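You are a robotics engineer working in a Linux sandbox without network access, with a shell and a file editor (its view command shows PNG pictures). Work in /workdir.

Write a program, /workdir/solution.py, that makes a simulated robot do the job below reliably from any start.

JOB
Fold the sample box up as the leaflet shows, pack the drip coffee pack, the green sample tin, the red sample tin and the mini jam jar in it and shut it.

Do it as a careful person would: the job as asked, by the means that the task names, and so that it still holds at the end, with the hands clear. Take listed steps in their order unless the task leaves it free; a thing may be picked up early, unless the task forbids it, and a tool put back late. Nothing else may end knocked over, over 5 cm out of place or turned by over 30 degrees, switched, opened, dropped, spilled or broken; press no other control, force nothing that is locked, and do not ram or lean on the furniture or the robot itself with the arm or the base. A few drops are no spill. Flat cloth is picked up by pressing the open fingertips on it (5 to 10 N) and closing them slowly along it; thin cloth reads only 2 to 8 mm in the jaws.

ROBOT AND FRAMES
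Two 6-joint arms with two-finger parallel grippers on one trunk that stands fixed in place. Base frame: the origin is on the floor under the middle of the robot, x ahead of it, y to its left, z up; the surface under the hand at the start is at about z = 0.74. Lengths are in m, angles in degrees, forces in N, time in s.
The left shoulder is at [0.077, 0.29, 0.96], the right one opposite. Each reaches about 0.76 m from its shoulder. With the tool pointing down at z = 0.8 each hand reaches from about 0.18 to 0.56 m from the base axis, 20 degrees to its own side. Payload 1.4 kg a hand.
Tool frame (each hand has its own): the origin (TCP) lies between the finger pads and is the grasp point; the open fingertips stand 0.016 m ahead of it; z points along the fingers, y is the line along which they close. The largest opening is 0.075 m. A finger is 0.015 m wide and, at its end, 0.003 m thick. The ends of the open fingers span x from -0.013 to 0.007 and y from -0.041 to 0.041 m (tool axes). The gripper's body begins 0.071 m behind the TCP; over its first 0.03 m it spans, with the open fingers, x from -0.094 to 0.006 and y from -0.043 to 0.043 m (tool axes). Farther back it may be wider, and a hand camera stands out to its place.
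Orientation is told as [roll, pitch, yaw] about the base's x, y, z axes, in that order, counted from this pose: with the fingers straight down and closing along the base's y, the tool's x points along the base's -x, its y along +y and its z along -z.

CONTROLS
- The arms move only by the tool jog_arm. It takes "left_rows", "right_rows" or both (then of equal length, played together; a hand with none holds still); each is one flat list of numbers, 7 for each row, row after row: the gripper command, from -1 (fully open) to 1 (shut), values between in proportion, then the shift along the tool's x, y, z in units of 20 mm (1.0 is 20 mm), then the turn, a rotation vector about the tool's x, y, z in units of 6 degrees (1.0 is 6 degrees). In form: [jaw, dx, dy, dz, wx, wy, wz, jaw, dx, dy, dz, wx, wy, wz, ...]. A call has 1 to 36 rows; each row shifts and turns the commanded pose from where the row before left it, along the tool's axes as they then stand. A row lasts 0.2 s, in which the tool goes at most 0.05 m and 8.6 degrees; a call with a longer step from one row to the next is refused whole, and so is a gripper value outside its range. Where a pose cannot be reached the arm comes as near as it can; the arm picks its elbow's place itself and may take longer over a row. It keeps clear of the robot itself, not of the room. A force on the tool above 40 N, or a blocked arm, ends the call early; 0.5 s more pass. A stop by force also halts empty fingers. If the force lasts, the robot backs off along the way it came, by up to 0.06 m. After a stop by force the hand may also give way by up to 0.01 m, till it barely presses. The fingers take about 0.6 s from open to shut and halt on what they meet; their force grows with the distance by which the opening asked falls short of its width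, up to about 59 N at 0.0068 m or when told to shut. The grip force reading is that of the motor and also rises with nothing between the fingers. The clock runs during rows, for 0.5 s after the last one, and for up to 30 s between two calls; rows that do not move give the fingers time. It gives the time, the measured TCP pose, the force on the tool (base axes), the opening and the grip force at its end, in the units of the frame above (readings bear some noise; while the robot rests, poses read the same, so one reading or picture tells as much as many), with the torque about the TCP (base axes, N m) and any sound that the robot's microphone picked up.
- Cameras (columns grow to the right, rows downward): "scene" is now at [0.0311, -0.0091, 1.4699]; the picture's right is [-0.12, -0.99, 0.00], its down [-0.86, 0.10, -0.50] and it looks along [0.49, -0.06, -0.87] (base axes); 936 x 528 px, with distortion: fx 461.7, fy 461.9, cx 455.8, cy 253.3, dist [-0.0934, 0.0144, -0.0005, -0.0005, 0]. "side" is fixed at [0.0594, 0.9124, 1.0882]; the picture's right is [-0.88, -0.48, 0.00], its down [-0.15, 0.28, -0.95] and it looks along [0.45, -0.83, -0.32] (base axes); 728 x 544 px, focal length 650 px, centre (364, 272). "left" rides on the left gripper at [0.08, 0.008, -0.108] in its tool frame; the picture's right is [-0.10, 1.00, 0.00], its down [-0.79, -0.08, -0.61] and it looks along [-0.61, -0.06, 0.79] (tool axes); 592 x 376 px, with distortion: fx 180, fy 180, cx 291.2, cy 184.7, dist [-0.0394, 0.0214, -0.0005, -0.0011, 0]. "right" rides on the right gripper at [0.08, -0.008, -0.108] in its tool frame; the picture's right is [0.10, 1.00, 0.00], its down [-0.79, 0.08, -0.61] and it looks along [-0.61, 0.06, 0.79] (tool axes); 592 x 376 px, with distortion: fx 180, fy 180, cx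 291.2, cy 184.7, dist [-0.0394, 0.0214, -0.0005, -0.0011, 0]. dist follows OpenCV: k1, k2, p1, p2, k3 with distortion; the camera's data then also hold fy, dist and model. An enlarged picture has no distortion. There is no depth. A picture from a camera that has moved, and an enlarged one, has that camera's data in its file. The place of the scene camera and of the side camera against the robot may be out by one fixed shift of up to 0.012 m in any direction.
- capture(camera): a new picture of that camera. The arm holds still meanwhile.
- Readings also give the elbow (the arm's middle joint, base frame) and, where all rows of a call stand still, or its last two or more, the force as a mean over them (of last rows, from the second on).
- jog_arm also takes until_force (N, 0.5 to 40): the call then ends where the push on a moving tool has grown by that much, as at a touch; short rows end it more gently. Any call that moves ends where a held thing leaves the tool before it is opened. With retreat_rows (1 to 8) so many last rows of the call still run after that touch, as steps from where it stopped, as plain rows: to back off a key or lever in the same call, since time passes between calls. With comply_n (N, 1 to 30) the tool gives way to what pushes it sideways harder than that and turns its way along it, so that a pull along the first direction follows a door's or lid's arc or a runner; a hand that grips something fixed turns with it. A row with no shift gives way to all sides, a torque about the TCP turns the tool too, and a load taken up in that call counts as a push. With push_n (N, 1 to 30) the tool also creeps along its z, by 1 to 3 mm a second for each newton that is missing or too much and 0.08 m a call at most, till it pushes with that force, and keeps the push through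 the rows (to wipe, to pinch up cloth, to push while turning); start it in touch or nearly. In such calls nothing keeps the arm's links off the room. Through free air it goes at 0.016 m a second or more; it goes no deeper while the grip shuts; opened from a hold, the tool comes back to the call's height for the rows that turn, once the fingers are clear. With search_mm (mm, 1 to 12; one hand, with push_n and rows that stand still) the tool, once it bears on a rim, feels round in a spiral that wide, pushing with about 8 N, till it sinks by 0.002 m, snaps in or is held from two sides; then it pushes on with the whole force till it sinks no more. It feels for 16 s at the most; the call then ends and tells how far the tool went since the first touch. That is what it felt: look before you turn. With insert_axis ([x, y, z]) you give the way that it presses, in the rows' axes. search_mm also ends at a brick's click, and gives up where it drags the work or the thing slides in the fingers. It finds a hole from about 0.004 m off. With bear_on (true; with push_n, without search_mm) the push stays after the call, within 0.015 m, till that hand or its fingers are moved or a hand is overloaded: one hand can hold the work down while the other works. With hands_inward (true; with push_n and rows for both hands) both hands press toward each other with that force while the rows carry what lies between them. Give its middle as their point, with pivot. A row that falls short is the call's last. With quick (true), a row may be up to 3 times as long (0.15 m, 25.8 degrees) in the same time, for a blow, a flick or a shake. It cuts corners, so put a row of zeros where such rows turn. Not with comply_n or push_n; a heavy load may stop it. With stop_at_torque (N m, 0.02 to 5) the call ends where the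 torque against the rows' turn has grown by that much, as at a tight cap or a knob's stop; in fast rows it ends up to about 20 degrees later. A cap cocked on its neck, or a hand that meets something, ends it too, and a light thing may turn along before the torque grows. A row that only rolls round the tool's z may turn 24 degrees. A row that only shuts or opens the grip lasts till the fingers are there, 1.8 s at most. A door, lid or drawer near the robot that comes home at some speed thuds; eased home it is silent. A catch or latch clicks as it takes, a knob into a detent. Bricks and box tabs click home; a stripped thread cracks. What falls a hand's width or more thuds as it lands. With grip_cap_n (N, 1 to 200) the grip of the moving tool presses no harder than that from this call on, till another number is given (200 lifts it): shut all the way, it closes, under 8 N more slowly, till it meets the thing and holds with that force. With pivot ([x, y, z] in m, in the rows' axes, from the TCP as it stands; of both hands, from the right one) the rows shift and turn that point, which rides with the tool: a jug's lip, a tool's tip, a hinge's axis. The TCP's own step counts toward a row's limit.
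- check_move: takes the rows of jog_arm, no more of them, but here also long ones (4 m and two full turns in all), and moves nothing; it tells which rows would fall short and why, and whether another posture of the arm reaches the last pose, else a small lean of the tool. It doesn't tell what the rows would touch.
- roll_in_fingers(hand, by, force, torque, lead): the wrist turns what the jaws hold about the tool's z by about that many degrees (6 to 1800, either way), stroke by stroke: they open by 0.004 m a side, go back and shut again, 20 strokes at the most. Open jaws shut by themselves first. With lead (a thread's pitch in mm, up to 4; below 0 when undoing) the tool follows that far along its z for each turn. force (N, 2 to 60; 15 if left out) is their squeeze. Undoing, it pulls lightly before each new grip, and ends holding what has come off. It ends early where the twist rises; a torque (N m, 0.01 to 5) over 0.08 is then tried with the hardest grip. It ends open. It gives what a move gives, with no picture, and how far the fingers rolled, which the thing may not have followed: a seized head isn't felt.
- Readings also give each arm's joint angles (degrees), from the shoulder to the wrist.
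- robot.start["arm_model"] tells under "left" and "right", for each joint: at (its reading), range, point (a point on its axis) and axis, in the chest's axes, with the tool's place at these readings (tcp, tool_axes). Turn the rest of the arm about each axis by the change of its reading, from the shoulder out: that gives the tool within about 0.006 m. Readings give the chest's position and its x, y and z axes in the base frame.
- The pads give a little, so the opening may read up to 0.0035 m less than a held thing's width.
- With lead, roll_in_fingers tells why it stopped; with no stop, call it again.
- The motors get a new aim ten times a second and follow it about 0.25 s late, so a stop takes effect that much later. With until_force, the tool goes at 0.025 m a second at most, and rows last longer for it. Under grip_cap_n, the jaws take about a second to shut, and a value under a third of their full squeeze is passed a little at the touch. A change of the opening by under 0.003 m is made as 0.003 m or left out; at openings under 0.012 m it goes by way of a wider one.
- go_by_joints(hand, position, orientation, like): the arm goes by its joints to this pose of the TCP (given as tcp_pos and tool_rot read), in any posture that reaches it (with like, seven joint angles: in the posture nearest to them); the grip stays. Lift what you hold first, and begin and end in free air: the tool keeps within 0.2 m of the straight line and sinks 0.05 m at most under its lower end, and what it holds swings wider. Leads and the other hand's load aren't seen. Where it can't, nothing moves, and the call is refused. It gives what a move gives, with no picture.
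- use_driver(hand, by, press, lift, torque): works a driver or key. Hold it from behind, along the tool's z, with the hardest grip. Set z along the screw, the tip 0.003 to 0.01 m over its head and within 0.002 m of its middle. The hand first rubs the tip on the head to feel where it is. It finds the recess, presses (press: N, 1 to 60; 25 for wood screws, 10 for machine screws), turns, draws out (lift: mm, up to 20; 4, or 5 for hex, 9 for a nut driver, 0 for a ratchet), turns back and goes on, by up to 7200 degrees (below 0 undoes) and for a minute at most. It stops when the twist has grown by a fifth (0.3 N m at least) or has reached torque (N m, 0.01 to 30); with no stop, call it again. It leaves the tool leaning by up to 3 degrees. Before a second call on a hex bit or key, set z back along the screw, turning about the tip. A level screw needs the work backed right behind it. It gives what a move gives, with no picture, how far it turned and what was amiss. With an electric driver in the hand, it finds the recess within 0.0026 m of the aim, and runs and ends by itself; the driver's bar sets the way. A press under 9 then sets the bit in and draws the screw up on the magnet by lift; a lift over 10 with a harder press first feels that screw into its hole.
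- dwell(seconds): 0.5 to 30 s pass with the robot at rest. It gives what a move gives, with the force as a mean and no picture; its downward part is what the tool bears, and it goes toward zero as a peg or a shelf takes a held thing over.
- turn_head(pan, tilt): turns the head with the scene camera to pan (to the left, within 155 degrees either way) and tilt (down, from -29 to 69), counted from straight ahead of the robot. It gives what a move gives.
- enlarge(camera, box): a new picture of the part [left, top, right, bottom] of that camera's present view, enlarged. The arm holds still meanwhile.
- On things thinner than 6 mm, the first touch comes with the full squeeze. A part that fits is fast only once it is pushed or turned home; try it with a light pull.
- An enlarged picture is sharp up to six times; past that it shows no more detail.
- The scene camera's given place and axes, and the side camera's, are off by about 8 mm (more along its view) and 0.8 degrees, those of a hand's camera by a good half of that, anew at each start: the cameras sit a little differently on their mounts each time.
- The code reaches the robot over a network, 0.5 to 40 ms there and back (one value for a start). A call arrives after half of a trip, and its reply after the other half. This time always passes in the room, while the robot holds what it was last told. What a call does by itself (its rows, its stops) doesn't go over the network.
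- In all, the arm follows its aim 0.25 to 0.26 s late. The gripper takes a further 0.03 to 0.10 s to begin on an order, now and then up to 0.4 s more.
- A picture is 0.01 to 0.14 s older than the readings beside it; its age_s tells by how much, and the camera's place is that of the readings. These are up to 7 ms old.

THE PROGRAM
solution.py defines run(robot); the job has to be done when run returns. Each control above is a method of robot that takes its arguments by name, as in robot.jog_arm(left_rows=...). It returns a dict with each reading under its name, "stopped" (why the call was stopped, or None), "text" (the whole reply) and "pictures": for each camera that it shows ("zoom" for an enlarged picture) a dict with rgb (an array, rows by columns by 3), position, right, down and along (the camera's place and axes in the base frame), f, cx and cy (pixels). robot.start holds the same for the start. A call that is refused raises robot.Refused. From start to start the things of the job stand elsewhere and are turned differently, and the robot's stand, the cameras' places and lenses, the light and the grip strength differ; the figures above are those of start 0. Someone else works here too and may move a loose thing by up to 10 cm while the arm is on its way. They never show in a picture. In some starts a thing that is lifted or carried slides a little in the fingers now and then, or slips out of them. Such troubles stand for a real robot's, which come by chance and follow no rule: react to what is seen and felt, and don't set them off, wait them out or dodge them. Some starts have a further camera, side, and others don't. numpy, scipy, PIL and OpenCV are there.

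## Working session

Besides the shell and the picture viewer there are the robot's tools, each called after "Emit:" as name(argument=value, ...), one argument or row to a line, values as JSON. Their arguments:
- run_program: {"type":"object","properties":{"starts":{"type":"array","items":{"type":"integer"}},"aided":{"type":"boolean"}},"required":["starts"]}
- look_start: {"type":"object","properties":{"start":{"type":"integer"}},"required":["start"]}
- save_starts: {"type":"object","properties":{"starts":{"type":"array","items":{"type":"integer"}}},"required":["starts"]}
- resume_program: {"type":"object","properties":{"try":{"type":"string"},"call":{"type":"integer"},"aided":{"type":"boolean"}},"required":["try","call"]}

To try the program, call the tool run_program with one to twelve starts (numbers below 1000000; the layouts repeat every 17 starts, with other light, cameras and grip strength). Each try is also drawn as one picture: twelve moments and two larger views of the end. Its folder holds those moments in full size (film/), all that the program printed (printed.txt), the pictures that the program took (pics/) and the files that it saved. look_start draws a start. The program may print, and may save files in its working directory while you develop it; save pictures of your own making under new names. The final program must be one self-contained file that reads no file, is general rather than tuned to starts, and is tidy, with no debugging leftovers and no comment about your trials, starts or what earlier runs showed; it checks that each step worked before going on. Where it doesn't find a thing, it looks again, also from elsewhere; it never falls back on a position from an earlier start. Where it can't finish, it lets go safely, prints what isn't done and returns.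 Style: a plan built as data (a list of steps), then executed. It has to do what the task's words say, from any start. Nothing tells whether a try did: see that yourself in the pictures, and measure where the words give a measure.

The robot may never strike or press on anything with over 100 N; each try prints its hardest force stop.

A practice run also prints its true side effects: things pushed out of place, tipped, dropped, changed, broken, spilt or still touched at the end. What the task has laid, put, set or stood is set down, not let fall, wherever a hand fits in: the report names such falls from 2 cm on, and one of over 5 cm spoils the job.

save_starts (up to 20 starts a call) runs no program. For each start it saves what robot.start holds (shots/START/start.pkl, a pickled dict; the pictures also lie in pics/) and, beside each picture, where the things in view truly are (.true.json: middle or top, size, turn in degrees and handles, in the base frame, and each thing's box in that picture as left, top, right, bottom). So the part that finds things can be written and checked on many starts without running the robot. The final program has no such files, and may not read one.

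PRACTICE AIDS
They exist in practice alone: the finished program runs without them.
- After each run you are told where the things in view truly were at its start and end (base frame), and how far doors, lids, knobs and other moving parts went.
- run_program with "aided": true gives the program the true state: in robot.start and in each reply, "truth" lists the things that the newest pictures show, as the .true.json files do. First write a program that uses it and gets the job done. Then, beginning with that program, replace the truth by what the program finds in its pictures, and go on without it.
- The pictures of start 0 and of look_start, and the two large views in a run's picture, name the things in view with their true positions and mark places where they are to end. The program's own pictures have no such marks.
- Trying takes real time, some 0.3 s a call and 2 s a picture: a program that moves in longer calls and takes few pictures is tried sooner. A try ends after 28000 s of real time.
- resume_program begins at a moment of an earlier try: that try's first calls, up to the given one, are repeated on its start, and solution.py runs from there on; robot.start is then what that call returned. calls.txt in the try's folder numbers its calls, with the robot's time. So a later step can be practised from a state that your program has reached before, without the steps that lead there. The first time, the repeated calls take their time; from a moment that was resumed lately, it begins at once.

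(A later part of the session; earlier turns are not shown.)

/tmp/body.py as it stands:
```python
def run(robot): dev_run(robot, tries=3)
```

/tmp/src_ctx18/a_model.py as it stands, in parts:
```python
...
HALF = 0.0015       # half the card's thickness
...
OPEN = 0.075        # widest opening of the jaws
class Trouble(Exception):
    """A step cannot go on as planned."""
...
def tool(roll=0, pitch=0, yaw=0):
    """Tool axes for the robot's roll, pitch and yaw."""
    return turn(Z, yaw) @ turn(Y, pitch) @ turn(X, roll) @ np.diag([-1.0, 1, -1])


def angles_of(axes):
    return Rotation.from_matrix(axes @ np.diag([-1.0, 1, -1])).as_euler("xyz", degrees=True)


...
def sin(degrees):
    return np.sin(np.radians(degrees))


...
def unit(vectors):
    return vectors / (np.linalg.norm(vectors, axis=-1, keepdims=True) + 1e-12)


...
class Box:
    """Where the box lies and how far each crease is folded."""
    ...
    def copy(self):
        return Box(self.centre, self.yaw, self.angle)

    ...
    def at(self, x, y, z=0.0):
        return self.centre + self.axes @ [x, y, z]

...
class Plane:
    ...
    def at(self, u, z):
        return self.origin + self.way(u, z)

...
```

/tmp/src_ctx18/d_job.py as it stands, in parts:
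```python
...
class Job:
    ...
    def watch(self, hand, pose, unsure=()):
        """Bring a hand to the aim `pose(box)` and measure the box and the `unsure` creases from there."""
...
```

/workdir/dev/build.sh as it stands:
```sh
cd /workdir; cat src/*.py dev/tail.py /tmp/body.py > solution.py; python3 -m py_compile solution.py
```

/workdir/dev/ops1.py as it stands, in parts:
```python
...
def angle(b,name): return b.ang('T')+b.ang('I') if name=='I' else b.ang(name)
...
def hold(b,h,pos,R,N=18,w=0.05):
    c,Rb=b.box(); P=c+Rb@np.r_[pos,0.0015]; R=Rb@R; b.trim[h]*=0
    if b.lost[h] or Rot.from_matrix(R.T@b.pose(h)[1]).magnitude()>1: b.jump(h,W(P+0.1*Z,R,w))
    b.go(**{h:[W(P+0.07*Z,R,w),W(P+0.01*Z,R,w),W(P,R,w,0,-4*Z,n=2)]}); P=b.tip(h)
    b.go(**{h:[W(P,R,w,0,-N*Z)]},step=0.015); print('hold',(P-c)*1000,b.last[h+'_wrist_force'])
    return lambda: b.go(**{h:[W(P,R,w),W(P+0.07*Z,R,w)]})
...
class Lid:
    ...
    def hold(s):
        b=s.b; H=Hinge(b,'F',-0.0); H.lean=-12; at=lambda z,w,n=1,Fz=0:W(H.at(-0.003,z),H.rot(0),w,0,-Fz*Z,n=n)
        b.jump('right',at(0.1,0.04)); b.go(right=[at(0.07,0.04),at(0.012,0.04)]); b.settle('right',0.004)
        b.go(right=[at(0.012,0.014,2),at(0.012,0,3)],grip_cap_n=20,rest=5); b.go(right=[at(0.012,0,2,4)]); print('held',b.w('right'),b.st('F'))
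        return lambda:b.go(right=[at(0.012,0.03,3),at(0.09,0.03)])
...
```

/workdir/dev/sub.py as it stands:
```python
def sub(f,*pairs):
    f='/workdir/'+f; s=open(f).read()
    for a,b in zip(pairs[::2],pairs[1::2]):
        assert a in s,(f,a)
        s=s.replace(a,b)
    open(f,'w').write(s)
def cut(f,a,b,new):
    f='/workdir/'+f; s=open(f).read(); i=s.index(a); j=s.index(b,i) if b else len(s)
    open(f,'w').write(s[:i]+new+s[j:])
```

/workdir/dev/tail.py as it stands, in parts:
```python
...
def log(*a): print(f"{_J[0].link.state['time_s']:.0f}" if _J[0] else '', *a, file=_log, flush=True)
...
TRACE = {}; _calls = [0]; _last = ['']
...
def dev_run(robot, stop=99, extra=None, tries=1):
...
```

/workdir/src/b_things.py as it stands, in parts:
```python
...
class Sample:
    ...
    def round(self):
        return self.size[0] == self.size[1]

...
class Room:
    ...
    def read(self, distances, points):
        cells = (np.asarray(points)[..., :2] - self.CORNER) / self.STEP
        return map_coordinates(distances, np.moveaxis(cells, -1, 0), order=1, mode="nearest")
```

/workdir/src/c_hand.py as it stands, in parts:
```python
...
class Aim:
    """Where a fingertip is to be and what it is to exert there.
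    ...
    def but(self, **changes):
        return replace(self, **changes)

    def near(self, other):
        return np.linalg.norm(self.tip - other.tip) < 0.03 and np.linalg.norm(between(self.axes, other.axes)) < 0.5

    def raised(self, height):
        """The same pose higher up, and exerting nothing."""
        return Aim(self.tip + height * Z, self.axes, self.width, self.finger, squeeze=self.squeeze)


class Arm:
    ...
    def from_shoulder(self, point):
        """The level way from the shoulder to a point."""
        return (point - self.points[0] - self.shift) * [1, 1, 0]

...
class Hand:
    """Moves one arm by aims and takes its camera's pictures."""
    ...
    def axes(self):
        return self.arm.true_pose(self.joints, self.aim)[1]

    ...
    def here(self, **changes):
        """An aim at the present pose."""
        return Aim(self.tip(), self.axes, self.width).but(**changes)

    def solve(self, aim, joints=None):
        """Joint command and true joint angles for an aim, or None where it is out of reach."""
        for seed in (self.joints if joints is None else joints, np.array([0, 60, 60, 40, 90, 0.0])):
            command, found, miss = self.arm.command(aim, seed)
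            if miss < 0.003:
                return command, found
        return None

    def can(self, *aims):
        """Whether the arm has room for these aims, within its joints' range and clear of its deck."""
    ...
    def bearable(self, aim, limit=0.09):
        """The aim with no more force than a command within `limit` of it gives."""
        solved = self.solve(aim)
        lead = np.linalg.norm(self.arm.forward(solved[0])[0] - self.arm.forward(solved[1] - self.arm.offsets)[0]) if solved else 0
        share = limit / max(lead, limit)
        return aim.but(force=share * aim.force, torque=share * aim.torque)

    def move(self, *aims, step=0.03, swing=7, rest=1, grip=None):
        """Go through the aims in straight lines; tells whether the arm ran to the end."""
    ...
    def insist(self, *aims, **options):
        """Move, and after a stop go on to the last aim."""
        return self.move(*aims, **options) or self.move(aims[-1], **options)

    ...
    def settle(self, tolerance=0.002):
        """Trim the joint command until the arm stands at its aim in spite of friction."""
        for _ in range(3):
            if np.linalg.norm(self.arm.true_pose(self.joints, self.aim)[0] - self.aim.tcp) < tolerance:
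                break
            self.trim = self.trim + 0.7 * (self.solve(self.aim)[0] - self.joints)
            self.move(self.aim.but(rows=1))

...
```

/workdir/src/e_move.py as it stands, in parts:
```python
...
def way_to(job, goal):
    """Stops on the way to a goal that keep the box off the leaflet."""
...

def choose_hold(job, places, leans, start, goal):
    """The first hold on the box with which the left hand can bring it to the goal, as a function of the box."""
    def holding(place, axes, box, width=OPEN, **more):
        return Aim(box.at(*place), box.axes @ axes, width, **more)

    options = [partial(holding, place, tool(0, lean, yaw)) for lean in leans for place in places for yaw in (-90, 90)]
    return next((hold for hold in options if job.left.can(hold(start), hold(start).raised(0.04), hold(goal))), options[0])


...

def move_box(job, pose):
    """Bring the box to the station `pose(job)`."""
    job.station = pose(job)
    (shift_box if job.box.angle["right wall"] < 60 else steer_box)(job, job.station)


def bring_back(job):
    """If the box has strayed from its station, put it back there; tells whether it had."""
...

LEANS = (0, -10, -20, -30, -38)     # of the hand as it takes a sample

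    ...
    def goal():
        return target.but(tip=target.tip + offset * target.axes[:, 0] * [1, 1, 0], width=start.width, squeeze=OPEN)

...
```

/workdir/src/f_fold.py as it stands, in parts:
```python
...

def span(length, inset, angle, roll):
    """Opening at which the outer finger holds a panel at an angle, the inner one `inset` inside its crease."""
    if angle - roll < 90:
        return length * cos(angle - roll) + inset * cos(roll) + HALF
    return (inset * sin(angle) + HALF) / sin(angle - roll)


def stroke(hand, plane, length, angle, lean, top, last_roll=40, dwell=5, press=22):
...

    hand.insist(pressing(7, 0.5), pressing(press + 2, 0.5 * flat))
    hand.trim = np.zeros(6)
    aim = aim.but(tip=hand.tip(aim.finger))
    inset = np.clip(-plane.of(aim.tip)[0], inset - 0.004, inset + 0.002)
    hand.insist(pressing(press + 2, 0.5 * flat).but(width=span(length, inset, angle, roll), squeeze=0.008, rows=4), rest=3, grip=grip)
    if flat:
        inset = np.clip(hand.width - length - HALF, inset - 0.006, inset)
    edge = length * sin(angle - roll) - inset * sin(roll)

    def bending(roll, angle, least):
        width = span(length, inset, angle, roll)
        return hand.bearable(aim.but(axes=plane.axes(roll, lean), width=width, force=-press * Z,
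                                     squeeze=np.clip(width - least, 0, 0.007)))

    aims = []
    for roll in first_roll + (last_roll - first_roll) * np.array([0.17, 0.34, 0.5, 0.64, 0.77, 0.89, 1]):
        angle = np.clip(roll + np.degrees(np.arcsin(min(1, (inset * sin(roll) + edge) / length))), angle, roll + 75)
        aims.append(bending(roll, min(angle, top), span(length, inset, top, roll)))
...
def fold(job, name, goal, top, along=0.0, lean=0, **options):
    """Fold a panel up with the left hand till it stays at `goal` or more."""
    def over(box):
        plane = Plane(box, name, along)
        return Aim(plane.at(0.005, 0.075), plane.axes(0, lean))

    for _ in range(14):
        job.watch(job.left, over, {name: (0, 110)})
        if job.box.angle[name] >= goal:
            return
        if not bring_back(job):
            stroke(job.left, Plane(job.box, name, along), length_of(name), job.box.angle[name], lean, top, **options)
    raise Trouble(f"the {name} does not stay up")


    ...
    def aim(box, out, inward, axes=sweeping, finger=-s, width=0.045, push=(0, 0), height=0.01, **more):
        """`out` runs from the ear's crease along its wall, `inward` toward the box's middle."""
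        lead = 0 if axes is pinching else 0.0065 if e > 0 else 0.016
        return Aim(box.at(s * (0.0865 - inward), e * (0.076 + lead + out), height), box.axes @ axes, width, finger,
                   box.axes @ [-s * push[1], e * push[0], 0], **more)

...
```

```bash
cd /workdir; python3 - <<'P'
exec(open('/workdir/dev/sub.py').read())
cut('src/e_move.py','def choose_hold','def move_box','''def choose_hold(job, places, leans, goal):
    """The first hold on the box with which the left hand can bring it to the goal, as a function of the box."""
    def holding(place, axes, box, width=OPEN, **more):
        return Aim(box.at(*place), box.axes @ axes, width, **more)

    options = [partial(holding, place, tool(0, lean, yaw)) for lean in leans for place in places for yaw in (-90, 90)]
    return next((hold for hold in options if job.left.can(hold(job.box), hold(job.box).raised(0.04), hold(goal))), options[0])


def shift_box(job, goal, press=17):
    """Slide the flat blank to a goal under the left hand's fingertips; this cannot turn it."""
    hand = job.left
    for attempt in range(7):
        on_base = choose_hold(job, ((0, 0.01, HALF), (-0.04, 0.04, HALF), (-0.04, 0.12, HALF)), [0], goal)
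        job.watch(hand, lambda box: on_base(box).raised(0.08))
        goal.yaw = job.box.yaw
        if job.box.near(goal, 0.015 + 0.004 * attempt, 1):
            return
        if not hand.solve(on_base(job.box)):
            continue
        way = goal.centre - job.box.centre
        drag = press * (np.interp(np.linalg.norm(way), (0.015, 0.06), (0.4, 0.55)) * unit(way) - Z)
        hand.insist(on_base(job.box).raised(0.008), on_base(job.box, force=-press * Z, rows=3))
        hand.move(*[hand.bearable(on_base(box, force=drag)) for box in way_to(job, goal)], step=0.015, rest=2)
        hand.insist(hand.here(width=OPEN, force=-press * Z))
        reached = hand.here(width=OPEN)
        hand.insist(reached, reached.raised(0.03), rest=0)
        job.box = Box(goal.centre + reached.tip - on_base(goal).tip, goal.yaw, job.box.angle)
    raise Trouble("the blank does not slide into place")


def steer_box(job, goal):
    """Bring the box to a goal, holding it by a side wall."""
    hand = job.left
    walls = [(0.0885 * s, 0, 0.028) for side, s in (("right", 1), ("left", -1)) if job.box.angle[side + " wall"] >= 60]
    for attempt in range(7):
        astride = choose_hold(job, walls, (0, 20, -20), goal)
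        job.watch(hand, lambda box: astride(box, 0.04).raised(0.05))
        if job.box.near(goal, 0.006 + 0.0015 * attempt, 2 + 0.4 * attempt):
            return
        if not hand.solve(astride(job.box)):
            continue
        goal.angle = job.box.angle
        hand.insist(astride(job.box, 0.04))
        hand.insist(astride(job.box, 0.003, squeeze=OPEN, rows=3), rest=5, grip=18)
        hand.insist(*[astride(box, 0.003, squeeze=OPEN).raised(0.002) for box in way_to(job, goal)[1:]], step=0.015, swing=4)
        hand.settle(0.003)
        hand.insist(astride(goal, 0.04, rows=4), astride(goal, 0.04).raised(0.04), rest=0)
        job.box = goal.copy()
    raise Trouble("the box does not move into place")


''')
sub('src/e_move.py','LEANS = (0, -10, -20, -30, -38)     #','LEANS = (0, -10, -20, -30, -38, -45, -51)     #')
sub('src/f_fold.py','''    for _ in range(14):
        job.watch(job.left, over, {name: (0, 110)})
        if job.box.angle[name] >= goal:
            return
        if not bring_back(job):
''','''    moved = False
    for _ in range(16):
        job.watch(job.left, over, {name: (0, 110)})
        if job.box.angle[name] >= goal:
            return
        moved = not moved and bring_back(job)
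        if not moved:
''')
P
sed -n '/== 17 /,/== 18 /p' runs/141_start38/log.txt | cut -c1-150; sed -n '/== 17 /,/== 18 /p' runs/141_start32/log.txt | cut -c1-150;  sed -n '/== 12 /,/== 13 /p' runs/141_start36/log.txt | cut -c1-150
```

```text
689 == 17 fold the right wing up (call 517, real 835) [0.389 0.059 y-16 t0 L=89 R=90 LFe=90 RFe=90 LBe=92 RBe=93 F=90 T=79 I=100 Fl=61]
693   fit [ 2.4 -2.2] -0 err [ -1.5 -10. ] 1.1 RW=6/0 (0.3s)
705   fit [ 1.4 -2. ] -0 err [ -2.1 -11.9] 0.9 RW=17/15 (0.4s)
716    !! stopped in row 7 (left hand): the arm was blocked (hand on something outside) stroke
727   fit [-11.2  -2.3] 3 err [ -1.2 -10.3] 1.1 RW=25/27 (0.3s)
731   fit [-2.  -0.7] 0 err [ -3.3 -10.9] 1.2  (0.1s)
742   fit [ 2. -3.] -0 err [-3.2 -9.9] 0.9  (0.1s)
748   fit [0.8 0.2] -0 err [-2.3 -9.7] 0.9 RW=22/27 (0.3s)
762   fit [-14.1  -5. ] 4 err [-1.5 -9.8] 1.0 RW=30/32 (0.3s)
776   fit [-16.6  -5.6] 5 err [-1.1 -9.4] 0.3 RW=33/35 (0.4s)
779   fit [-0.5 -0.6] -0 err [ -1.5 -10.1] 0.2 RW=33/35 (0.4s)
782   fit [-1.4  1.1] 0 err [-2.9 -9. ] 0.6  (0.1s)
792   fit [ 3.6 -3.1] 0 err [ -3.6 -10.1] 1.2  (0.1s)
797   fit [ 3.1 -0.3] -0 err [ -0.5 -10.4] 1.2 RW=34/35 (0.3s)
809    !! stopped in row 7 (left hand): the arm was blocked (hand on something outside) stroke
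819   fit [-20.9   1.5] 3 err [-1.4 -9.9] 0.9 RW=54/57 (0.3s)
821   fit [-0.2  0.8] 0 err [-1.6 -9.1] 0.9 RW=54/57 (0.4s)
824   fit [-1.1 -0.2] 0 err [-2.6 -9.3] 1.0  (0.1s)
834   fit [ 2.4 -3.5] 0 err [-2.8 -9.4] 0.2  (0.1s)
840   fit [ 1.3 -0.5] 0 err [-1.5 -9.9] 0.2 RW=54/57 (0.3s)
850    !! stopped in row 7 (left hand): the arm was blocked (hand on something outside) stroke
861   fit [-14.2  -3.6] 6 err [ -1.7 -11.4] 0.5 RW=69/76 (0.3s)
863   fit [0.3 1.3] 0 err [ -1.4 -10.2] 0.7 RW=73/76 (0.3s)
867   fit [-1.2  0.9] 0 err [-2.5 -9.2] 0.7  (0.1s)
877   fit [ 4.  -3.3] 0 err [ -2.2 -10.3] 0.3  (0.1s)
882   fit [0.5 1.5] 0 err [-1.7 -8.7] 0.4 RW=72/76 (0.3s)
901   fit [ 0.2 -2. ] 0 err [ -2.5 -10.7] 0.4 RW=84/88 (0.3s)
901 == 18 fold the left wing up (call 679, real 1051) [0.392 0.067 y-15 t0 L=89 R=90 LFe=90 RFe=90 LBe=92 RBe=93 F=90 T=79 I=100 Fl=60 RW=88]
640 == 17 fold the right wing up (call 494, real 826) [0.378 0.053 y-10 t0 L=89 R=90 LFe=90 RFe=90 LBe=92 RBe=96 F=90 T=82 I=97 Fl=52]
643   fit [ 4.  -1.1] 0 err [-1.2 -4.5] -0.3 RW=7/0 (0.3s)
646   fit [ 2.2 -1.9] 0 err [ 1.  -6.4] -0.3 RW=7/0 (0.3s)
649   fit [0.6 1.2] 0 err [ 1.6 -5.3] -0.2 RW=7/0 (0.1s)
663   fit [ 8.8 -5.6] 1 err [ 3.7 -9.5] -0.4 RW=7/0 (0.1s)
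666   fit [-2.6  4.4] 0 err [ 1.2 -5.1] -0.1 RW=7/0 (0.1s)
669   fit [ 1.5 -3.7] -0 err [ 2.6 -8.8] -0.4 T=76/82 RW=7/0 (0.1s)
679   fit [ 5.2 -5.3] 1 err [ 2.1 -8.2] -0.4 T=76/82 RW=7/0 (0.1s)
684   fit [-2.4  5.3] 0 err [-0.2 -2.9] -0.2 T=76/82 RW=11/0 (0.4s)
697   fit [ 1.3 -0.4] -0 err [-1.  -3.2] -0.2 T=76/82 RW=16/13 (0.3s)
708    !! stopped in row 7 (left hand): the arm was blocked (hand on something outside) stroke
713   fit [-14.4  -4.8] 4 err [-1.4 -3. ] -0.1 RW=26/30 (0.3s)
716   fit [ 4.9 -2.3] 0 err [ 3.5 -5.3] -0.0 T=76/82 (0.5s)
726   fit [ 5.1 -5.1] 1 err [ 4.1 -9. ] -0.5 T=75/82 (0.5s)
736   fit [ 6.5 -1.9] 1 err [ 3.5 -8.8] -0.5 T=74/82 (0.5s)
741   fit [-4.7  3.4] 0 err [-1.2 -5.4] -0.3 T=75/82 RW=25/30 (0.3s)
756   fit [-13.2  -4.3] 4 err [-1.5 -3.7] 0.1 T=76/82 I=103/97 RW=35/38 (0.4s)
759   fit [ 4.6 -2.7] -0 err [ 3.1 -6.4] 0.1 T=75/82 I=103/97 (0.6s)
770   fit [ 6.6 -3.5] 1 err [ 5.6 -8.4] -0.2 T=74/82 (0.5s)
780   fit [ 5.7 -0.7] 1 err [ 3.6 -7.6] -0.1 T=74/82 I=103/97 (0.5s)
781    !! row 2 (row 2: joint 4 at its end (1 is at the shoulder) rise
782    !! row 1 (row 1: joint 4 at its end (1 is at the shoulder) rise
786   fit [-3.7  4. ] 0 err [-0.1 -3.6] 0.0 T=73/82 I=103/97 RW=35/38 (0.3s)
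806   fit [-2.2 -0.4] 1 err [-1.3 -4. ] -0.3 T=73/82 I=103/97 RW=74/78 (0.3s)
817    !! stopped in row 7 (left hand): the arm was blocked (hand on something outside) stroke
827   fit [-2.5 -2.3] 2 err [ 0.2 -4.3] 0.5 T=74/82 I=103/97 RW=82/84 (0.3s)
846   fit [ 0.1 -0. ] 0 err [ 0.4 -4.3] -0.3 T=74/82 I=103/97 RW=84/86 (0.3s)
846 == 18 fold the left wing up (call 653, real 1044) [0.375 0.068 y-7 t0 L=89 R=90 LFe=90 RFe=90 LBe=92 RBe=96 F=90 T=82 I=97 Fl=52 RW=86]
432 == 12 close the front wall (call 334, real 551) [0.390 0.176 y0 t0 L=75 R=72 LFe=74 RFe=74 LBe=95 RBe=96 T=16 I=2]
436   fit [-1.5  0.5] -0 err [-14.3  13.6] 1.6  (0.1s)
442   fit [-0.9  2. ] 0 err [-15.2  18.6] 1.6 F=1/0 T=15/16 (1.0s)
460   fit [-0.8 -3. ] -0 err [-15.9  15.6] 1.5 F=35/33 T=21/18 (0.9s)
480   fit FAILED [0.390 0.173 y0 t0 L=72 R=70 LFe=75 RFe=74 LBe=95 RBe=96 F=25 T=48 I=3]
485   fit FAILED [0.390 0.173 y0 t0 L=72 R=70 LFe=75 RFe=74 LBe=95 RBe=96 F=25 T=48 I=3]
490   fit [ 2.2 -2.1] -0 err [-13.7  13.4] 1.3 F=40/25 T=28/48 (0.5s)
493   fit [-3.6  1.2] 0 err [-17.3  14.6] 1.3 F=32/25 T=41/48 (3.0s)
512    !! stopped in row 1 (left hand): force 40 N roll_inner_wall
641   fit [ 8.8 56.7] -1 err [-8.6 19.3] 1.2 F=46/54 T=59/50 R=85/73 RFe=90/75 L=89/75 LFe=90/77 (0.3s)
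643   fit [-1.8 -1.5] 0 err [-10.4  17.8] 1.2 T=58/50 R=82/73 RFe=90/75 L=89/75 LFe=90/77 (0.1s)
645   fit [ 0.  -0.5] -0 err [-10.4  17.3] 1.1 F=47/54 RFe=90/75 L=88/75 LFe=91/77 (0.5s)
656   fit [2.2 1.6] -1 err [-7.3 14.5] 0.9 RFe=90/75 L=88/75 LFe=91/76 (0.5s)
661   fit [-3.3  2.7] 0 err [-10.6  17.2] 1.2 RFe=89/75 L=88/75 LFe=91/76 (0.1s)
667   fit [-4.1 -0.4] 0 err [-14.7  16.9] 1.2 F=51/51 T=54/50 RFe=89/75 L=88/75 LFe=91/76 (0.9s)
751    !! stopped in row 5 (right hand): the held thing left the tool pinch_front_wall
766    !! stopped in row 7 (right hand): the held thing left the tool pinch_front_wall
776    !! heard: click, click pinch_front_wall
777    !! stopped in row 2 (right hand): force 40 N close_front_wall
781 == 13 lay the lid flat (call 648, real 976) [0.382 0.185 y1 t0 L=89 R=89 LFe=90 RFe=90 LBe=94 RBe=95 F=90 T=80 I=99]
```

```bash
cd /workdir; python3 - <<'P'
exec(open('/workdir/dev/sub.py').read())
sub('src/f_fold.py','''        return hand.bearable(aim.but(axes=plane.axes(roll, lean), width=width, force=-press * Z,
''','''        return hand.bearable(aim.but(axes=plane.axes(roll, lean), width=width, force=press * (BIAS * away * sin(roll) * plane.out - Z),
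''','''    edge = length * sin(angle - roll) - inset * sin(roll)
''','''    edge = length * sin(angle - roll) - inset * sin(roll)
    away = max(0, unit(hand.arm.from_shoulder(aim.tip)) @ plane.out)
''','def span(','BIAS = 0.3\n\n\ndef span(')
P
echo 'def run(robot): dev_run(robot, stop=7)' > /tmp/body.py; sh dev/build.sh; grep "== 6 \|== 17 " runs/141_start{19,38,46,41,45,32}/log.txt | cut -c1-110
```

```text
runs/141_start19/log.txt:141 == 6 fold the right wall up (call 120, real 173) [0.404 0.194 y-34 t0 ]
runs/141_start19/log.txt:780 == 17 fold the right wing up (call 625, real 966) [0.375 0.075 y-6 t0 L=89 R=90 L
runs/141_start19/log.txt:947 == 17 fold the right wing up (call 768, real 1126) [0.371 0.079 y-7 t0 L=89 R=90 
runs/141_start38/log.txt:161 == 6 fold the right wall up (call 130, real 190) [0.425 0.170 y-4 t0 ]
runs/141_start38/log.txt:689 == 17 fold the right wing up (call 517, real 835) [0.389 0.059 y-16 t0 L=89 R=90 
runs/141_start46/log.txt:106 == 6 fold the right wall up (call 92, real 145) [0.406 0.154 y4 t0 ]
runs/141_start46/log.txt:643 == 17 fold the right wing up (call 501, real 830) [0.388 0.069 y-14 t0 L=89 R=89 
runs/141_start41/log.txt:170 == 6 fold the right wall up (call 141, real 203) [0.410 0.150 y-7 t0 ]
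runs/141_start41/log.txt:706 == 17 fold the right wing up (call 546, real 887) [0.379 0.068 y-15 t0 L=89 R=89 
runs/141_start45/log.txt:154 == 6 fold the right wall up (call 126, real 188) [0.425 0.157 y-1 t0 ]
runs/141_start45/log.txt:686 == 17 fold the right wing up (call 534, real 861) [0.395 0.048 y-13 t0 L=89 R=89 
runs/141_start32/log.txt:153 == 6 fold the right wall up (call 125, real 181) [0.419 0.152 y25 t0 ]
runs/141_start32/log.txt:640 == 17 fold the right wing up (call 494, real 826) [0.378 0.053 y-10 t0 L=89 R=90 
```

Emit:
resume_program(
  try="141_start19",
  call=120,
  aided=true,
)

```text
start 19: the program ran to its end; ended at 317 s after 140 calls; force stops 3, the hardest at 40 N; side effects: none; picture: runs/142_start19/film.png
truly, at the start (base frame, m): sample box middle [0.479, 0.123, 0.741], turned -27.0 degrees; drip coffee pack middle [0.489, -0.297, 0.754], turned 61.0 degrees; sample box inside top [0.48, 0.124, 0.743], turned -27.0 degrees; sample tin middle [0.624, -0.115, 0.754], turned -159.0 degrees; sample tin middle [0.361, -0.121, 0.754], turned 11.0 degrees; mini jam jar middle [0.397, -0.198, 0.757], turned 133.0 degrees; sample box left front ear middle [0.332, 0.081, 0.741], turned to -0.0 degrees (shut 90.0, open 0.0); sample box inner wall middle [0.405, -0.02, 0.741], turned to -0.0 degrees (shut 90.0, open 0.0); sample box wall top middle [0.418, 0.005, 0.741], turned to -0.0 degrees (shut 90.0, open 0.0); sample box front wall middle [0.431, 0.03, 0.741], turned to -0.0 degrees (shut 90.0, open 0.0); sample box left side middle [0.38, 0.174, 0.741], turned to 0.0 degrees (shut 90.0, open 0.0); sample box right front ear middle [0.53, -0.022, 0.741], turned to -0.0 degrees (shut 90.0, open 0.0); sample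 box left back ear middle [0.428, 0.266, 0.741], turned to 0.0 degrees (shut 90.0, open 0.0); sample box right side middle [0.579, 0.071, 0.741], turned to 0.0 degrees (shut 90.0, open 0.0); sample box back wall middle [0.527, 0.215, 0.741], turned to -0.0 degrees (shut 90.0, open 0.0)
truly, at the end (base frame, m): sample box middle [0.383, 0.212, 0.742], turned -42.0 degrees; drip coffee pack middle [0.489, -0.297, 0.754], turned 61.0 degrees; sample box inside top [0.384, 0.213, 0.743], turned -42.0 degrees; sample tin middle [0.545, -0.373, 0.755], turned -159.0 degrees; sample tin middle [0.353, -0.291, 0.755], turned 11.0 degrees; mini jam jar middle [0.396, -0.223, 0.757], turned 133.0 degrees; sample box right side middle [0.452, 0.15, 0.766], turned to 76.2 degrees (shut 90.0, open 0.0); sample box right back ear middle [0.522, 0.226, 0.766], turned to -0.9 degrees (shut 90.0, open 0.0); sample box right front ear middle [0.381, 0.072, 0.766], turned to -1.0 degrees (shut 90.0, open 0.0); sample box front wall middle [0.313, 0.135, 0.742], turned to 0.0 degrees (shut 90.0, open 0.0); sample box back wall middle [0.453, 0.289, 0.741], turned to -0.0 degrees (shut 90.0, open 0.0); sample box wall top middle [0.294, 0.114, 0.742], turned to -0.0 degrees (shut 90.0, open 0.0); sample box inner wall middle [0.275, 0.093, 0.742], turned to 0.0 degrees (shut 90.0, open 0.0); sample box right lid wing middle [0.597, 0.297, 0.742], turned to 0.0 degrees (shut 90.0, open 0.0); sample box left side middle [0.3, 0.287, 0.742], turned to 0.1 degrees (shut 90.0, open 0.0); sample box lid middle [0.52, 0.362, 0.741], turned to 0.0 degrees (shut 90.0, open 0.0)
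truly, parts that move: sample box left front ear turns from 90 (shut) to 0 (open) degrees: -0 at the start, -0.1 to -0 on the way, -0.1 at the end; sample box inner wall turns from 90 (shut) to 0 (open) degrees: -0 at the start, -0 to -0 on the way, 0 at the end; sample box wall top turns from 90 (shut) to 0 (open) degrees: -0 at the start, -0 to -0 on the way, -0 at the end; sample box front wall turns from 90 (shut) to 0 (open) degrees: -0 at the start, -0 to 0.2 on the way, 0 at the end; sample box left side turns from 90 (shut) to 0 (open) degrees: 0 at the start, 0 to 0.1 on the way, 0.1 at the end; sample box right front ear turns from 90 (shut) to 0 (open) degrees: -0 at the start, -1 to -0 on the way, -1 at the end; sample box left back ear turns from 90 (shut) to 0 (open) degrees: 0 at the start, 0 to 0.1 on the way, 0.1 at the end; sample box right side turns from 90 (shut) to 0 (open) degrees: 0 at the start, 0 to 126.8 on the way, 76.2 at the end
```

Emit:
resume_program(
  try="141_start38",
  call=130,
  aided=true,
)

```text
start 38: the program ran to its end; ended at 239 s after 55 calls; force stops 1, the hardest at 40 N; side effects: none; picture: runs/143_start38/film.png
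truly, at the start (base frame, m): sample box middle [0.436, 0.275, 0.741], turned -3.0 degrees; drip coffee pack middle [0.329, -0.187, 0.754], turned -93.0 degrees; sample box inside top [0.436, 0.277, 0.743], turned -3.0 degrees; sample tin middle [0.542, -0.016, 0.754], turned 124.0 degrees; sample tin middle [0.418, -0.19, 0.754], turned 106.0 degrees; mini jam jar middle [0.386, -0.043, 0.757], turned 43.0 degrees; sample box left front ear middle [0.32, 0.176, 0.741], turned to -0.0 degrees (shut 90.0, open 0.0); sample box left side middle [0.325, 0.281, 0.741], turned to 0.0 degrees (shut 90.0, open 0.0); sample box wall top middle [0.43, 0.143, 0.741], turned to -0.0 degrees (shut 90.0, open 0.0); sample box front wall middle [0.431, 0.171, 0.741], turned to -0.0 degrees (shut 90.0, open 0.0); sample box inner wall middle [0.428, 0.115, 0.741], turned to 0.0 degrees (shut 90.0, open 0.0); sample box left back ear middle [0.33, 0.385, 0.741], turned to 0.0 degrees (shut 90.0, open 0.0); sample box right front ear middle [0.542, 0.165, 0.741], turned to -0.0 degrees (shut 90.0, open 0.0); sample box back wall middle [0.441, 0.38, 0.741], turned to -0.0 degrees (shut 90.0, open 0.0); sample box right side middle [0.548, 0.27, 0.741], turned to 0.0 degrees (shut 90.0, open 0.0); sample box left lid wing middle [0.345, 0.487, 0.741], turned to 0.0 degrees (shut 90.0, open 0.0)
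truly, at the end (base frame, m): sample box middle [0.384, 0.176, 0.742], turned -9.0 degrees; drip coffee pack middle [0.347, -0.279, 0.754], turned 180.0 degrees; sample box inside top [0.385, 0.178, 0.743], turned -9.0 degrees; sample tin middle [0.499, -0.348, 0.755], turned 125.0 degrees; sample tin middle [0.442, -0.269, 0.755], turned 106.0 degrees; mini jam jar middle [0.522, -0.27, 0.757], turned 43.0 degrees; sample box right side middle [0.475, 0.162, 0.766], turned to 77.5 degrees (shut 90.0, open 0.0); sample box right front ear middle [0.459, 0.059, 0.766], turned to 0.0 degrees (shut 90.0, open 0.0); sample box right back ear middle [0.491, 0.265, 0.766], turned to 0.1 degrees (shut 90.0, open 0.0); sample box front wall middle [0.369, 0.073, 0.742], turned to 0.0 degrees (shut 90.0, open 0.0); sample box back wall middle [0.4, 0.279, 0.741], turned to -0.0 degrees (shut 90.0, open 0.0); sample box wall top middle [0.364, 0.045, 0.742], turned to -0.0 degrees (shut 90.0, open 0.0); sample box inner wall middle [0.36, 0.018, 0.742], turned to 0.0 degrees (shut 90.0, open 0.0); sample box left side middle [0.274, 0.193, 0.742], turned to 0.1 degrees (shut 90.0, open 0.0); sample box right lid wing middle [0.516, 0.365, 0.742], turned to 0.0 degrees (shut 90.0, open 0.0); sample box lid middle [0.415, 0.377, 0.741], turned to 0.0 degrees (shut 90.0, open 0.0)
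truly, parts that move: sample box left front ear turns from 90 (shut) to 0 (open) degrees: -0 at the start, -0 to -0 on the way, 0 at the end; sample box left side turns from 90 (shut) to 0 (open) degrees: 0 at the start, 0 to 0.1 on the way, 0.1 at the end; sample box wall top turns from 90 (shut) to 0 (open) degrees: -0 at the start, -0 to -0 on the way, -0 at the end; sample box front wall turns from 90 (shut) to 0 (open) degrees: -0 at the start, -0 to 0.2 on the way, 0 at the end; sample box inner wall turns from 90 (shut) to 0 (open) degrees: 0 at the start, 0 to 0 on the way, 0 at the end; sample box left back ear turns from 90 (shut) to 0 (open) degrees: 0 at the start, 0 to 0.2 on the way, 0.2 at the end; sample box right front ear turns from 90 (shut) to 0 (open) degrees: -0 at the start, -0 to -0 on the way, 0 at the end; sample box back wall turns from 90 (shut) to 0 (open) degrees: -0 at the start, -0 to -0 on the way, -0 at the end
```

```bash
cd /workdir; for d in $(ls -d runs/14[2-9]*); do echo $d; cut -c1-130 $d/log.txt; done; sed -n '/== 6 /,/== 7 /p' runs/141_start38/log.txt | cut -c1-130
```

```text
runs/142_start19
141 resumed /workdir/runs/141_start19/steps.pkl fold the right wall up 0.1
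141 == 6 fold the right wall up (call 120, real 97) [0.404 0.194 y-34 t0 ]
144   fit [ 3.3 -2.2] -0 err [-14.8 -11.3] 1.2 R=-0/0 (0.2s)
154    !! stopped in row 9 (left hand): the arm was blocked (hand on something outside) stroke
159   fit [-3.4  0.7] -0 err [-15.2 -11.6] 0.8 R=11/14 (0.2s)
168    !! stopped in row 9 (left hand): the arm was blocked (hand on something outside) stroke
173   fit [-4.8  4. ] -1 err [-15.  -10.6] 1.0 R=28/29 (0.3s)
181    !! stopped in row 7 (left hand): force 40 N stroke
186   fit [-11.5   7.9] -1 err [-16.5 -10.7] 0.6 R=30/31 (0.3s)
197    !! stopped in row 1 (left hand): force 40 N stroke
201   fit [-25.3  20.5] -4 err [-16.7 -10.2] 0.9 R=32/33 (0.7s)
204   fit [-0.5  1. ] 0 err [-17.2  -9.2] 1.1 R=35/33 (0.3s)
213    !! stopped in row 7 (left hand): force 40 N stroke
218   fit [-14.4  11.6] -2 err [-18.6 -11.6] 1.0 R=35/34 (0.3s)
222   fit [-0.3  3.3] 0 err [-18.9  -8.3] 1.1  (0.1s)
234   fit [ 0.2 -0.6] 1 err [-18.1  -8.6] 0.8  (0.1s)
238   fit [ 2.4 -1.6] 0 err [-15.7 -10.2] 0.8 R=34/33 (0.3s)
247    !! stopped in row 8 (left hand): the arm was blocked stroke
252   fit [-21.6  20.1] -3 err [-16.2 -10.1] 1.1 R=35/35 (0.3s)
256   fit [0.9 1.9] 0 err [-15.3  -8.2] 1.2 R=34/35 (0.3s)
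276   fit [-1.6  1.9] 0 err [-16.   -7.3] 1.2 R=71/73 (0.3s)
280   fit [-1.9 -2. ] -0 err [-17.8  -9.3] 1.1  (0.1s)
291   fit [ 1.1 -1.3] -0 err [-15.7 -11.6] 0.5  (0.1s)
296   fit [-0.   1.1] 0 err [-15.7 -10.5] 0.7 R=72/73 (0.2s)
307    !! stopped in row 7 (left hand): the held thing left the tool stroke
317   fit [-9.7  8. ] -1 err [-16.4 -11.5] 0.4 R=75/76 (0.3s)
317 == 7 set the box straight (call 260, real 287) [0.383 0.212 y-42 t0 R=76]
runs/143_start38
161 resumed /workdir/runs/141_start38/steps.pkl fold the right wall up 0.1
161 == 6 fold the right wall up (call 130, real 111) [0.425 0.170 y-4 t0 ]
164   fit [ 2.7 -1.7] 0 err [ -4.2 -12. ] 0.2 R=0/0 (0.3s)
176   fit [ 2.4 -2.4] 0 err [ -3.8 -13.4] 0.3 R=13/15 (0.3s)
191   fit [ 0.4 -0.1] 0 err [ -4.4 -13.5] 0.4 R=30/32 (0.3s)
200    !! stopped in row 8 (left hand): force 40 N stroke
205   fit [-20.8   3.9] -3 err [ -4.2 -12.5] 0.8 R=33/34 (0.3s)
220   fit [-24.    3.7] -2 err [ -5.2 -13.9] 0.8 R=38/38 (0.3s)
239   fit [-0.1  0.2] 0 err [ -5.3 -12.6] 0.8 R=76/78 (0.3s)
239 == 7 set the box straight (call 185, real 195) [0.384 0.176 y-9 t0 R=78]
161 == 6 fold the right wall up (call 130, real 190) [0.425 0.170 y-4 t0 ]
164   fit [ 2.  -1.5] 0 err [ -4.9 -11.8] 0.2 R=0/0 (0.2s)
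176   fit [ 1.6 -1.1] -0 err [ -4.2 -11.9] 0.2 R=9/11 (0.2s)
189   fit [-1.8  0.8] -0 err [ -5.1 -11.1] 1.0 R=26/26 (0.2s)
204   fit [-26.3   3.1] -2 err [ -4.3 -13. ] 0.7 R=35/36 (0.3s)
225   fit [-5.8  0.1] -0 err [ -5.1 -12.9] 0.6 R=71/73 (0.2s)
227   fit [-0.3 -0.5] -0 err [ -5.4 -13.3] 0.5  (0.1s)
238   fit [ 3.4 -1.2] -0 err [ -3.6 -13.2] 0.7  (0.1s)
243   fit [-0.7  1.2] 0 err [ -4.3 -12. ] 0.8 R=71/73 (0.2s)
263   fit [ 0.7 -0.6] 0 err [ -3.6 -12.5] 0.8 R=79/81 (0.3s)
263 == 7 set the box straight (call 202, real 313) [0.417 0.162 y-5 t0 R=81]
```

```bash
cd /workdir; cat > /tmp/body.py <<'P'
BIAS = 0.0
TRACE['right wall'] = ('R', [0, 2])
def _mv(self, *aims, _f=Hand.move, **kw):
    if len(aims) > 3 and 'stroke' in [f.name for f in traceback.extract_stack()] and kw.get('swing') == 8:
        for a in aims:
            log('   aim roll', round(angles_of(_J[0].box.axes.T @ a.axes)[0]), 'w', round(a.width * 1000), round(a.squeeze * 1000), a.force)
            if not _f(self, a, **{**kw, 'rest': 0}): return False
            log('      got roll', round(angles_of(_J[0].box.axes.T @ self.axes)[0]), 'F', self.link.state['left_wrist_force'], self.joints, self.solve(a)[0] - self.joints)
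        return True
    return _f(self, *aims, **kw)
Hand.move = _mv
def run(robot): dev_run(robot, stop=7)
P
sh dev/build.sh
```

```text
(no output)
```

Emit:
resume_program(
  try="141_start38",
  call=130,
  aided=true,
)

```text
start 38: the program ran to its end; ended at 327 s after 133 calls; force stops 0; side effects: none; picture: runs/144_start38/film.png
truly, at the start (base frame, m): sample box middle [0.436, 0.275, 0.741], turned -3.0 degrees; drip coffee pack middle [0.329, -0.187, 0.754], turned -93.0 degrees; sample box inside top [0.436, 0.277, 0.743], turned -3.0 degrees; sample tin middle [0.542, -0.016, 0.754], turned 124.0 degrees; sample tin middle [0.418, -0.19, 0.754], turned 106.0 degrees; mini jam jar middle [0.386, -0.043, 0.757], turned 43.0 degrees; sample box left front ear middle [0.32, 0.176, 0.741], turned to -0.0 degrees (shut 90.0, open 0.0); sample box left side middle [0.325, 0.281, 0.741], turned to 0.0 degrees (shut 90.0, open 0.0); sample box wall top middle [0.43, 0.143, 0.741], turned to -0.0 degrees (shut 90.0, open 0.0); sample box front wall middle [0.431, 0.171, 0.741], turned to -0.0 degrees (shut 90.0, open 0.0); sample box inner wall middle [0.428, 0.115, 0.741], turned to 0.0 degrees (shut 90.0, open 0.0); sample box left back ear middle [0.33, 0.385, 0.741], turned to 0.0 degrees (shut 90.0, open 0.0); sample box right front ear middle [0.542, 0.165, 0.741], turned to -0.0 degrees (shut 90.0, open 0.0); sample box back wall middle [0.441, 0.38, 0.741], turned to -0.0 degrees (shut 90.0, open 0.0); sample box right side middle [0.548, 0.27, 0.741], turned to 0.0 degrees (shut 90.0, open 0.0); sample box left lid wing middle [0.345, 0.487, 0.741], turned to 0.0 degrees (shut 90.0, open 0.0)
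truly, at the end (base frame, m): sample box middle [0.409, 0.164, 0.742], turned -5.0 degrees; drip coffee pack middle [0.347, -0.279, 0.754], turned 180.0 degrees; sample box inside top [0.409, 0.166, 0.743], turned -5.0 degrees; sample tin middle [0.499, -0.348, 0.755], turned 125.0 degrees; sample tin middle [0.442, -0.269, 0.755], turned 106.0 degrees; mini jam jar middle [0.522, -0.27, 0.757], turned 43.0 degrees; sample box right side middle [0.501, 0.156, 0.766], turned to 76.7 degrees (shut 90.0, open 0.0); sample box right front ear middle [0.492, 0.051, 0.766], turned to -0.6 degrees (shut 90.0, open 0.0); sample box right back ear middle [0.511, 0.259, 0.766], turned to -0.6 degrees (shut 90.0, open 0.0); sample box front wall middle [0.399, 0.061, 0.742], turned to 0.0 degrees (shut 90.0, open 0.0); sample box back wall middle [0.419, 0.268, 0.742], turned to -0.0 degrees (shut 90.0, open 0.0); sample box wall top middle [0.397, 0.032, 0.742], turned to -0.0 degrees (shut 90.0, open 0.0); sample box inner wall middle [0.394, 0.004, 0.742], turned to -0.0 degrees (shut 90.0, open 0.0); sample box right lid wing middle [0.53, 0.36, 0.742], turned to 0.1 degrees (shut 90.0, open 0.0); sample box left side middle [0.298, 0.175, 0.742], turned to 0.1 degrees (shut 90.0, open 0.0); sample box lid middle [0.428, 0.367, 0.741], turned to 0.0 degrees (shut 90.0, open 0.0)
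truly, parts that move: sample box left front ear turns from 90 (shut) to 0 (open) degrees: -0 at the start, -0 to 0.1 on the way, 0 at the end; sample box left side turns from 90 (shut) to 0 (open) degrees: 0 at the start, 0 to 0.1 on the way, 0.1 at the end; sample box wall top turns from 90 (shut) to 0 (open) degrees: -0 at the start, -0.1 to -0 on the way, -0 at the end; sample box front wall turns from 90 (shut) to 0 (open) degrees: -0 at the start, -0 to 0.2 on the way, 0 at the end; sample box inner wall turns from 90 (shut) to 0 (open) degrees: 0 at the start, 0 to 0 on the way, -0 at the end; sample box left back ear turns from 90 (shut) to 0 (open) degrees: 0 at the start, 0 to 0.2 on the way, 0.1 at the end; sample box right front ear turns from 90 (shut) to 0 (open) degrees: -0 at the start, -0.6 to -0 on the way, -0.6 at the end; sample box back wall turns from 90 (shut) to 0 (open) degrees: -0 at the start, -0 to 0.1 on the way, -0 at the end
```

```bash
cd /workdir; d=$(ls -d runs/* | tail -1); grep -v "^[0-9]* *aim roll" $d/log.txt | sed 's/_mv //' | awk '/got roll/{printf "%s\n", substr($0,1,140); next}{print substr($0,1,110)}' | sed -n '30,110p'
```

```text
189      l [134  -1] [69  2] w65 g8 [ 5 12] 0 R=8
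190      l [133   9] [70  3] w64 g13 [ 5 12] 0 R=19
190       got roll 6 F [1.5, -1.1, 22.9] [ 22.3  57.7  69.9  46.8  90.5 -71.6] [ 0.   7.   2.9 -2.2 -4.2  0.5]
192      l [130  15] [72  3] w59 g4 [ 4 12] 0 R=25
192       got roll 12 F [0.9, -0.9, 20.1] [ 23.1  51.5  82.4  34.2  92.6 -71. ] [ 0.1  6.5  3.8  1.3 -4.8  1.2]
192      l [128  21] [72  2] w58 g1 [ 4 12] 0 R=32
192       got roll 19 F [1.9, -0.5, 19.4] [ 23.9  46.7  92.8  22.6  94.7 -70.7] [ 0.3  5.5  3.8  4.  -4.4  1.7]
193      l [125  27] [72  3] w58 g0 [ 4 12] 0 R=36
193       got roll 25 F [2.1, -1.0, 17.3] [ 24.8  43.3 101.2  12.1  97.  -70.6] [ 0.3  4.9  3.4  6.  -4.3  2. ]
194      l [120  30] [73  3] w55 g0 [ 1 12] 0 R=12
194       got roll 30 F [3.0, -1.8, 15.0] [ 25.8  41.3 107.9   2.5  99.4 -70.4] [ 0.2  4.1  3.5  7.1 -4.3  1.9]
195      l [117  35] [73  4] w55 g0 [ 1 12] 0 R=12
195       got roll 35 F [1.7, -0.5, 13.2] [ 26.7  39.9 113.8  -6.9 101.5 -70.4] [ 0.1  3.8  3.3  8.2 -4.2  1.7]
195      l [114  39] [72  3] w55 g0 [ 1 12] 0 R=12
195       got roll 40 F [1.3, -0.9, 12.8] [ 27.5  39.5 118.8 -16.  103.5 -70.8] [ 0.1  3.5  3.1  9.2 -4.1  1.8]
198      l [146  17] [72 11] w75 g0 [ 1 12] 0 R=12
199      l [125  70] [50 71] w75 g0 [ 1 12] 0 R=12
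199   fit [-3.2 -0.3] -0 err [ -4.3 -12.1] 0.6 R=10/12 (0.3s)
201      l [139   9] [64 12] w75 g0 [ 4 12] 0 R=12
202      l [144   6] [69  9] w75 g0 [ 4 12] 0 R=12
204      l [141  -1] [67  2] w74 g0 [ 4 12] 0 R=12
206      l [134  -2] [67  2] w67 g10 [ 7 12] 0 R=13
207      l [134   8] [68  2] w66 g12 [ 7 12] 0 R=24
207       got roll 5 F [1.8, -0.2, 22.4] [ 22.5  56.9  71.6  46.   90.4 -71.9] [ 0.1  7.2  2.4 -2.1 -4.1  0.6]
209      l [131  16] [69  3] w64 g10 [ 7 12] 0 R=34
209       got roll 12 F [1.0, -0.8, 21.9] [ 23.5  50.6  84.   33.5  92.7 -71.2] [-0.   6.9  3.2  1.3 -4.9  1.3]
210      l [127  22] [70  3] w60 g2 [ 4 12] 0 R=40
210       got roll 19 F [1.1, -0.6, 18.8] [ 24.4  45.8  94.5  21.6  94.9 -70.7] [ 0.   6.   3.   4.5 -4.7  1.6]
211      l [123  28] [70  3] w59 g0 [ 4 12] 0 R=46
211       got roll 25 F [1.2, -1.3, 16.3] [ 25.3  42.5 102.7  11.3  97.  -70.6] [ 0.   5.3  2.8  6.3 -4.4  1.8]
212      l [119  31] [71  3] w56 g0 [ 2 12] 0 R=46
212       got roll 30 F [1.7, -1.0, 13.8] [ 26.1  40.5 109.3   1.9  99.  -70.5] [ 0.1  4.6  3.   7.2 -4.   1.8]
213      l [117  36] [71  3] w56 g0 [ 2 12] 0 R=48
213       got roll 35 F [1.3, -1.0, 13.8] [ 26.9  39.2 115.1  -7.6 101.  -70.5] [ 0.2  4.2  2.9  8.4 -3.8  1.7]
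213      l [113  39] [71  3] w55 g0 [ 2 12] 0 R=21
213       got roll 40 F [0.4, -0.2, 13.1] [ 27.6  38.8 120.2 -16.8 103.  -71.1] [ 0.3  3.9  2.5  9.5 -3.6  2. ]
216      l [145  13] [70  8] w75 g0 [ 2 12] 0 R=21
217      l [128  72] [53 73] w75 g0 [ 2 12] 0 R=21
217   fit [-2.6 -0.1] -0 err [ -4.8 -12.1] 0.3 R=19/21 (0.3s)
219      l [139  14] [64 14] w75 g0 [ 5 12] 0 R=21
220      l [140   9] [65 10] w75 g0 [ 5 12] 0 R=21
222      l [136   1] [61  2] w75 g0 [ 5 12] 0 R=21
224      l [129   2] [60  2] w69 g15 [ 5 12] 0 R=22
225      l [128  10] [63  2] w65 g6 [ 4 12] 0 R=33
225       got roll 7 F [-2.1, -0.1, 22.7] [ 22.9  54.1  77.   42.3  90.9 -71.5] [ 0.2  6.8  2.9 -2.2 -4.1  0.7]
226      l [125  16] [63  2] w63 g5 [ 4 12] 0 R=42
226       got roll 13 F [1.6, -0.5, 22.4] [ 23.9  48.6  88.1  30.8  92.9 -70.9] [ 0.1  6.4  3.7  1.  -4.7  1.3]
228      l [121  22] [65  2] w60 g0 [ 3 13] 0 R=47
228       got roll 20 F [0.7, -0.6, 19.6] [ 24.9  44.3  97.7  19.5  95.2 -70.6] [ 0.1  5.5  3.6  4.1 -4.6  1.8]
228      l [119  28] [65  2] w60 g0 [ 3 13] 0 R=51
228       got roll 25 F [3.7, -1.7, 15.8] [ 25.7  41.2 105.5   9.4  97.2 -70.5] [ 0.2  4.9  3.3  6.1 -4.3  2. ]
229      l [114  32] [66  3] w56 g0 [-1 13] 0 R=52
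229       got roll 31 F [2.1, -0.3, 15.3] [ 26.6  39.2 112.2  -0.5  99.3 -70.3] [ 0.2  4.4  3.   7.9 -4.1  1.9]
230      l [110  34] [67  3] w53 g0 [-4 14] 0 R=50
230       got roll 36 F [2.5, -0.3, 12.6] [ 27.4  38.2 117.9  -9.9 101.  -70.5] [ 0.3  4.   2.7  9.3 -3.6  2. ]
232      l [106  37] [66  3] w52 g0 [-9 15] 0 R=25
232       got roll 40 F [3.3, -0.4, 10.9] [ 28.3  37.9 122.4 -18.  103.1 -70.7] [ 0.2  3.8  2.7  9.6 -3.6  2. ]
234      l [140  17] [65 12] w75 g0 [-10  15] 0 R=25
236      l [127  72] [52 72] w75 g0 [-10  15] 0 R=25
236   fit [-14.    2.1] -2 err [ -3.8 -13. ] 0.8 R=24/25 (0.3s)
237      l [141  14] [66 13] w75 g0 [ 4 13] 0 R=25
238      l [138  10] [63 10] w75 g0 [ 4 13] 0 R=25
240      l [132   1] [57  2] w75 g0 [ 4 13] 0 R=25
242      l [128   2] [58  2] w71 g10 [ 5 13] 0 R=26
243      l [126  11] [58  2] w69 g10 [ 5 13] 0 R=38
243       got roll 7 F [0.6, -0.1, 22.4] [ 23.9  50.2  84.6  38.3  91.3 -72. ] [ 0.   6.4  3.  -2.  -4.6  0.5]
245      l [122  18] [61  3] w63 g9 [ 4 13] 0 R=47
245       got roll 14 F [0.9, 0.9, 21.6] [ 24.8  44.9  95.2  26.7  93.3 -71.4] [ 0.1  6.3  3.4  1.8 -5.2  1.2]
246      l [118  23] [60  2] w61 g5 [ 4 13] 0 R=56
246       got roll 20 F [2.0, 0.2, 19.9] [ 25.6  41.1 103.7  16.7  95.2 -71.1] [ 0.2  5.4  3.9  4.  -5.   1.7]
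247      l [113  27] [61  3] w57 g0 [ 2 13] 0 R=63
247       got roll 26 F [2.0, 0.4, 16.0] [ 26.5  38.2 111.5   6.2  97.3 -70.8] [ 0.3  4.9  3.2  6.5 -4.7  1.8]
249      l [108  31] [62  3] w53 g0 [-2 14] 0 R=64
249       got roll 31 F [3.4, -0.5, 13.0] [ 27.4  36.5 117.7  -3.2  99.3 -70.5] [ 0.3  4.3  3.1  7.9 -4.5  1.6]
250      l [104  32] [63  3] w50 g0 [-7 15] 0 R=65
250       got roll 36 F [3.6, -0.2, 12.0] [ 28.1  35.7 123.4 -12.9 100.8 -71. ] [ 0.5  3.9  2.6  9.5 -3.8  2.1]
251      l [99 35] [62  4] w49 g0 [-15  16] 0 R=50
251       got roll 40 F [4.1, -0.9, 9.2] [ 29.   35.5 128.2 -21.8 102.6 -71.3] [ 0.4  3.8  2.2 10.6 -3.6  2.2]
253      l [92 34] [62  6] w40 g14 [-18  17] 0 R=51
256      l [135  16] [61 11] w75 g0 [-19  17] 0 R=34
257      l [126  72] [51 72] w75 g0 [-19  17] 0 R=34
```

```bash
cd /workdir; python3 - <<'P'
exec(open('/workdir/dev/sub.py').read())
sub('src/f_fold.py','force=press * (BIAS * away * sin(roll) * plane.out - Z),','force=-press * Z,','''    away = max(0, unit(hand.arm.from_shoulder(aim.tip)) @ plane.out)
''','','BIAS = 0.3\n\n\n','')
P
echo 'def run(robot): dev_run(robot, tries=3)' > /tmp/body.py; sh dev/build.sh; grep -c BIAS solution.py
```

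```text
0
```

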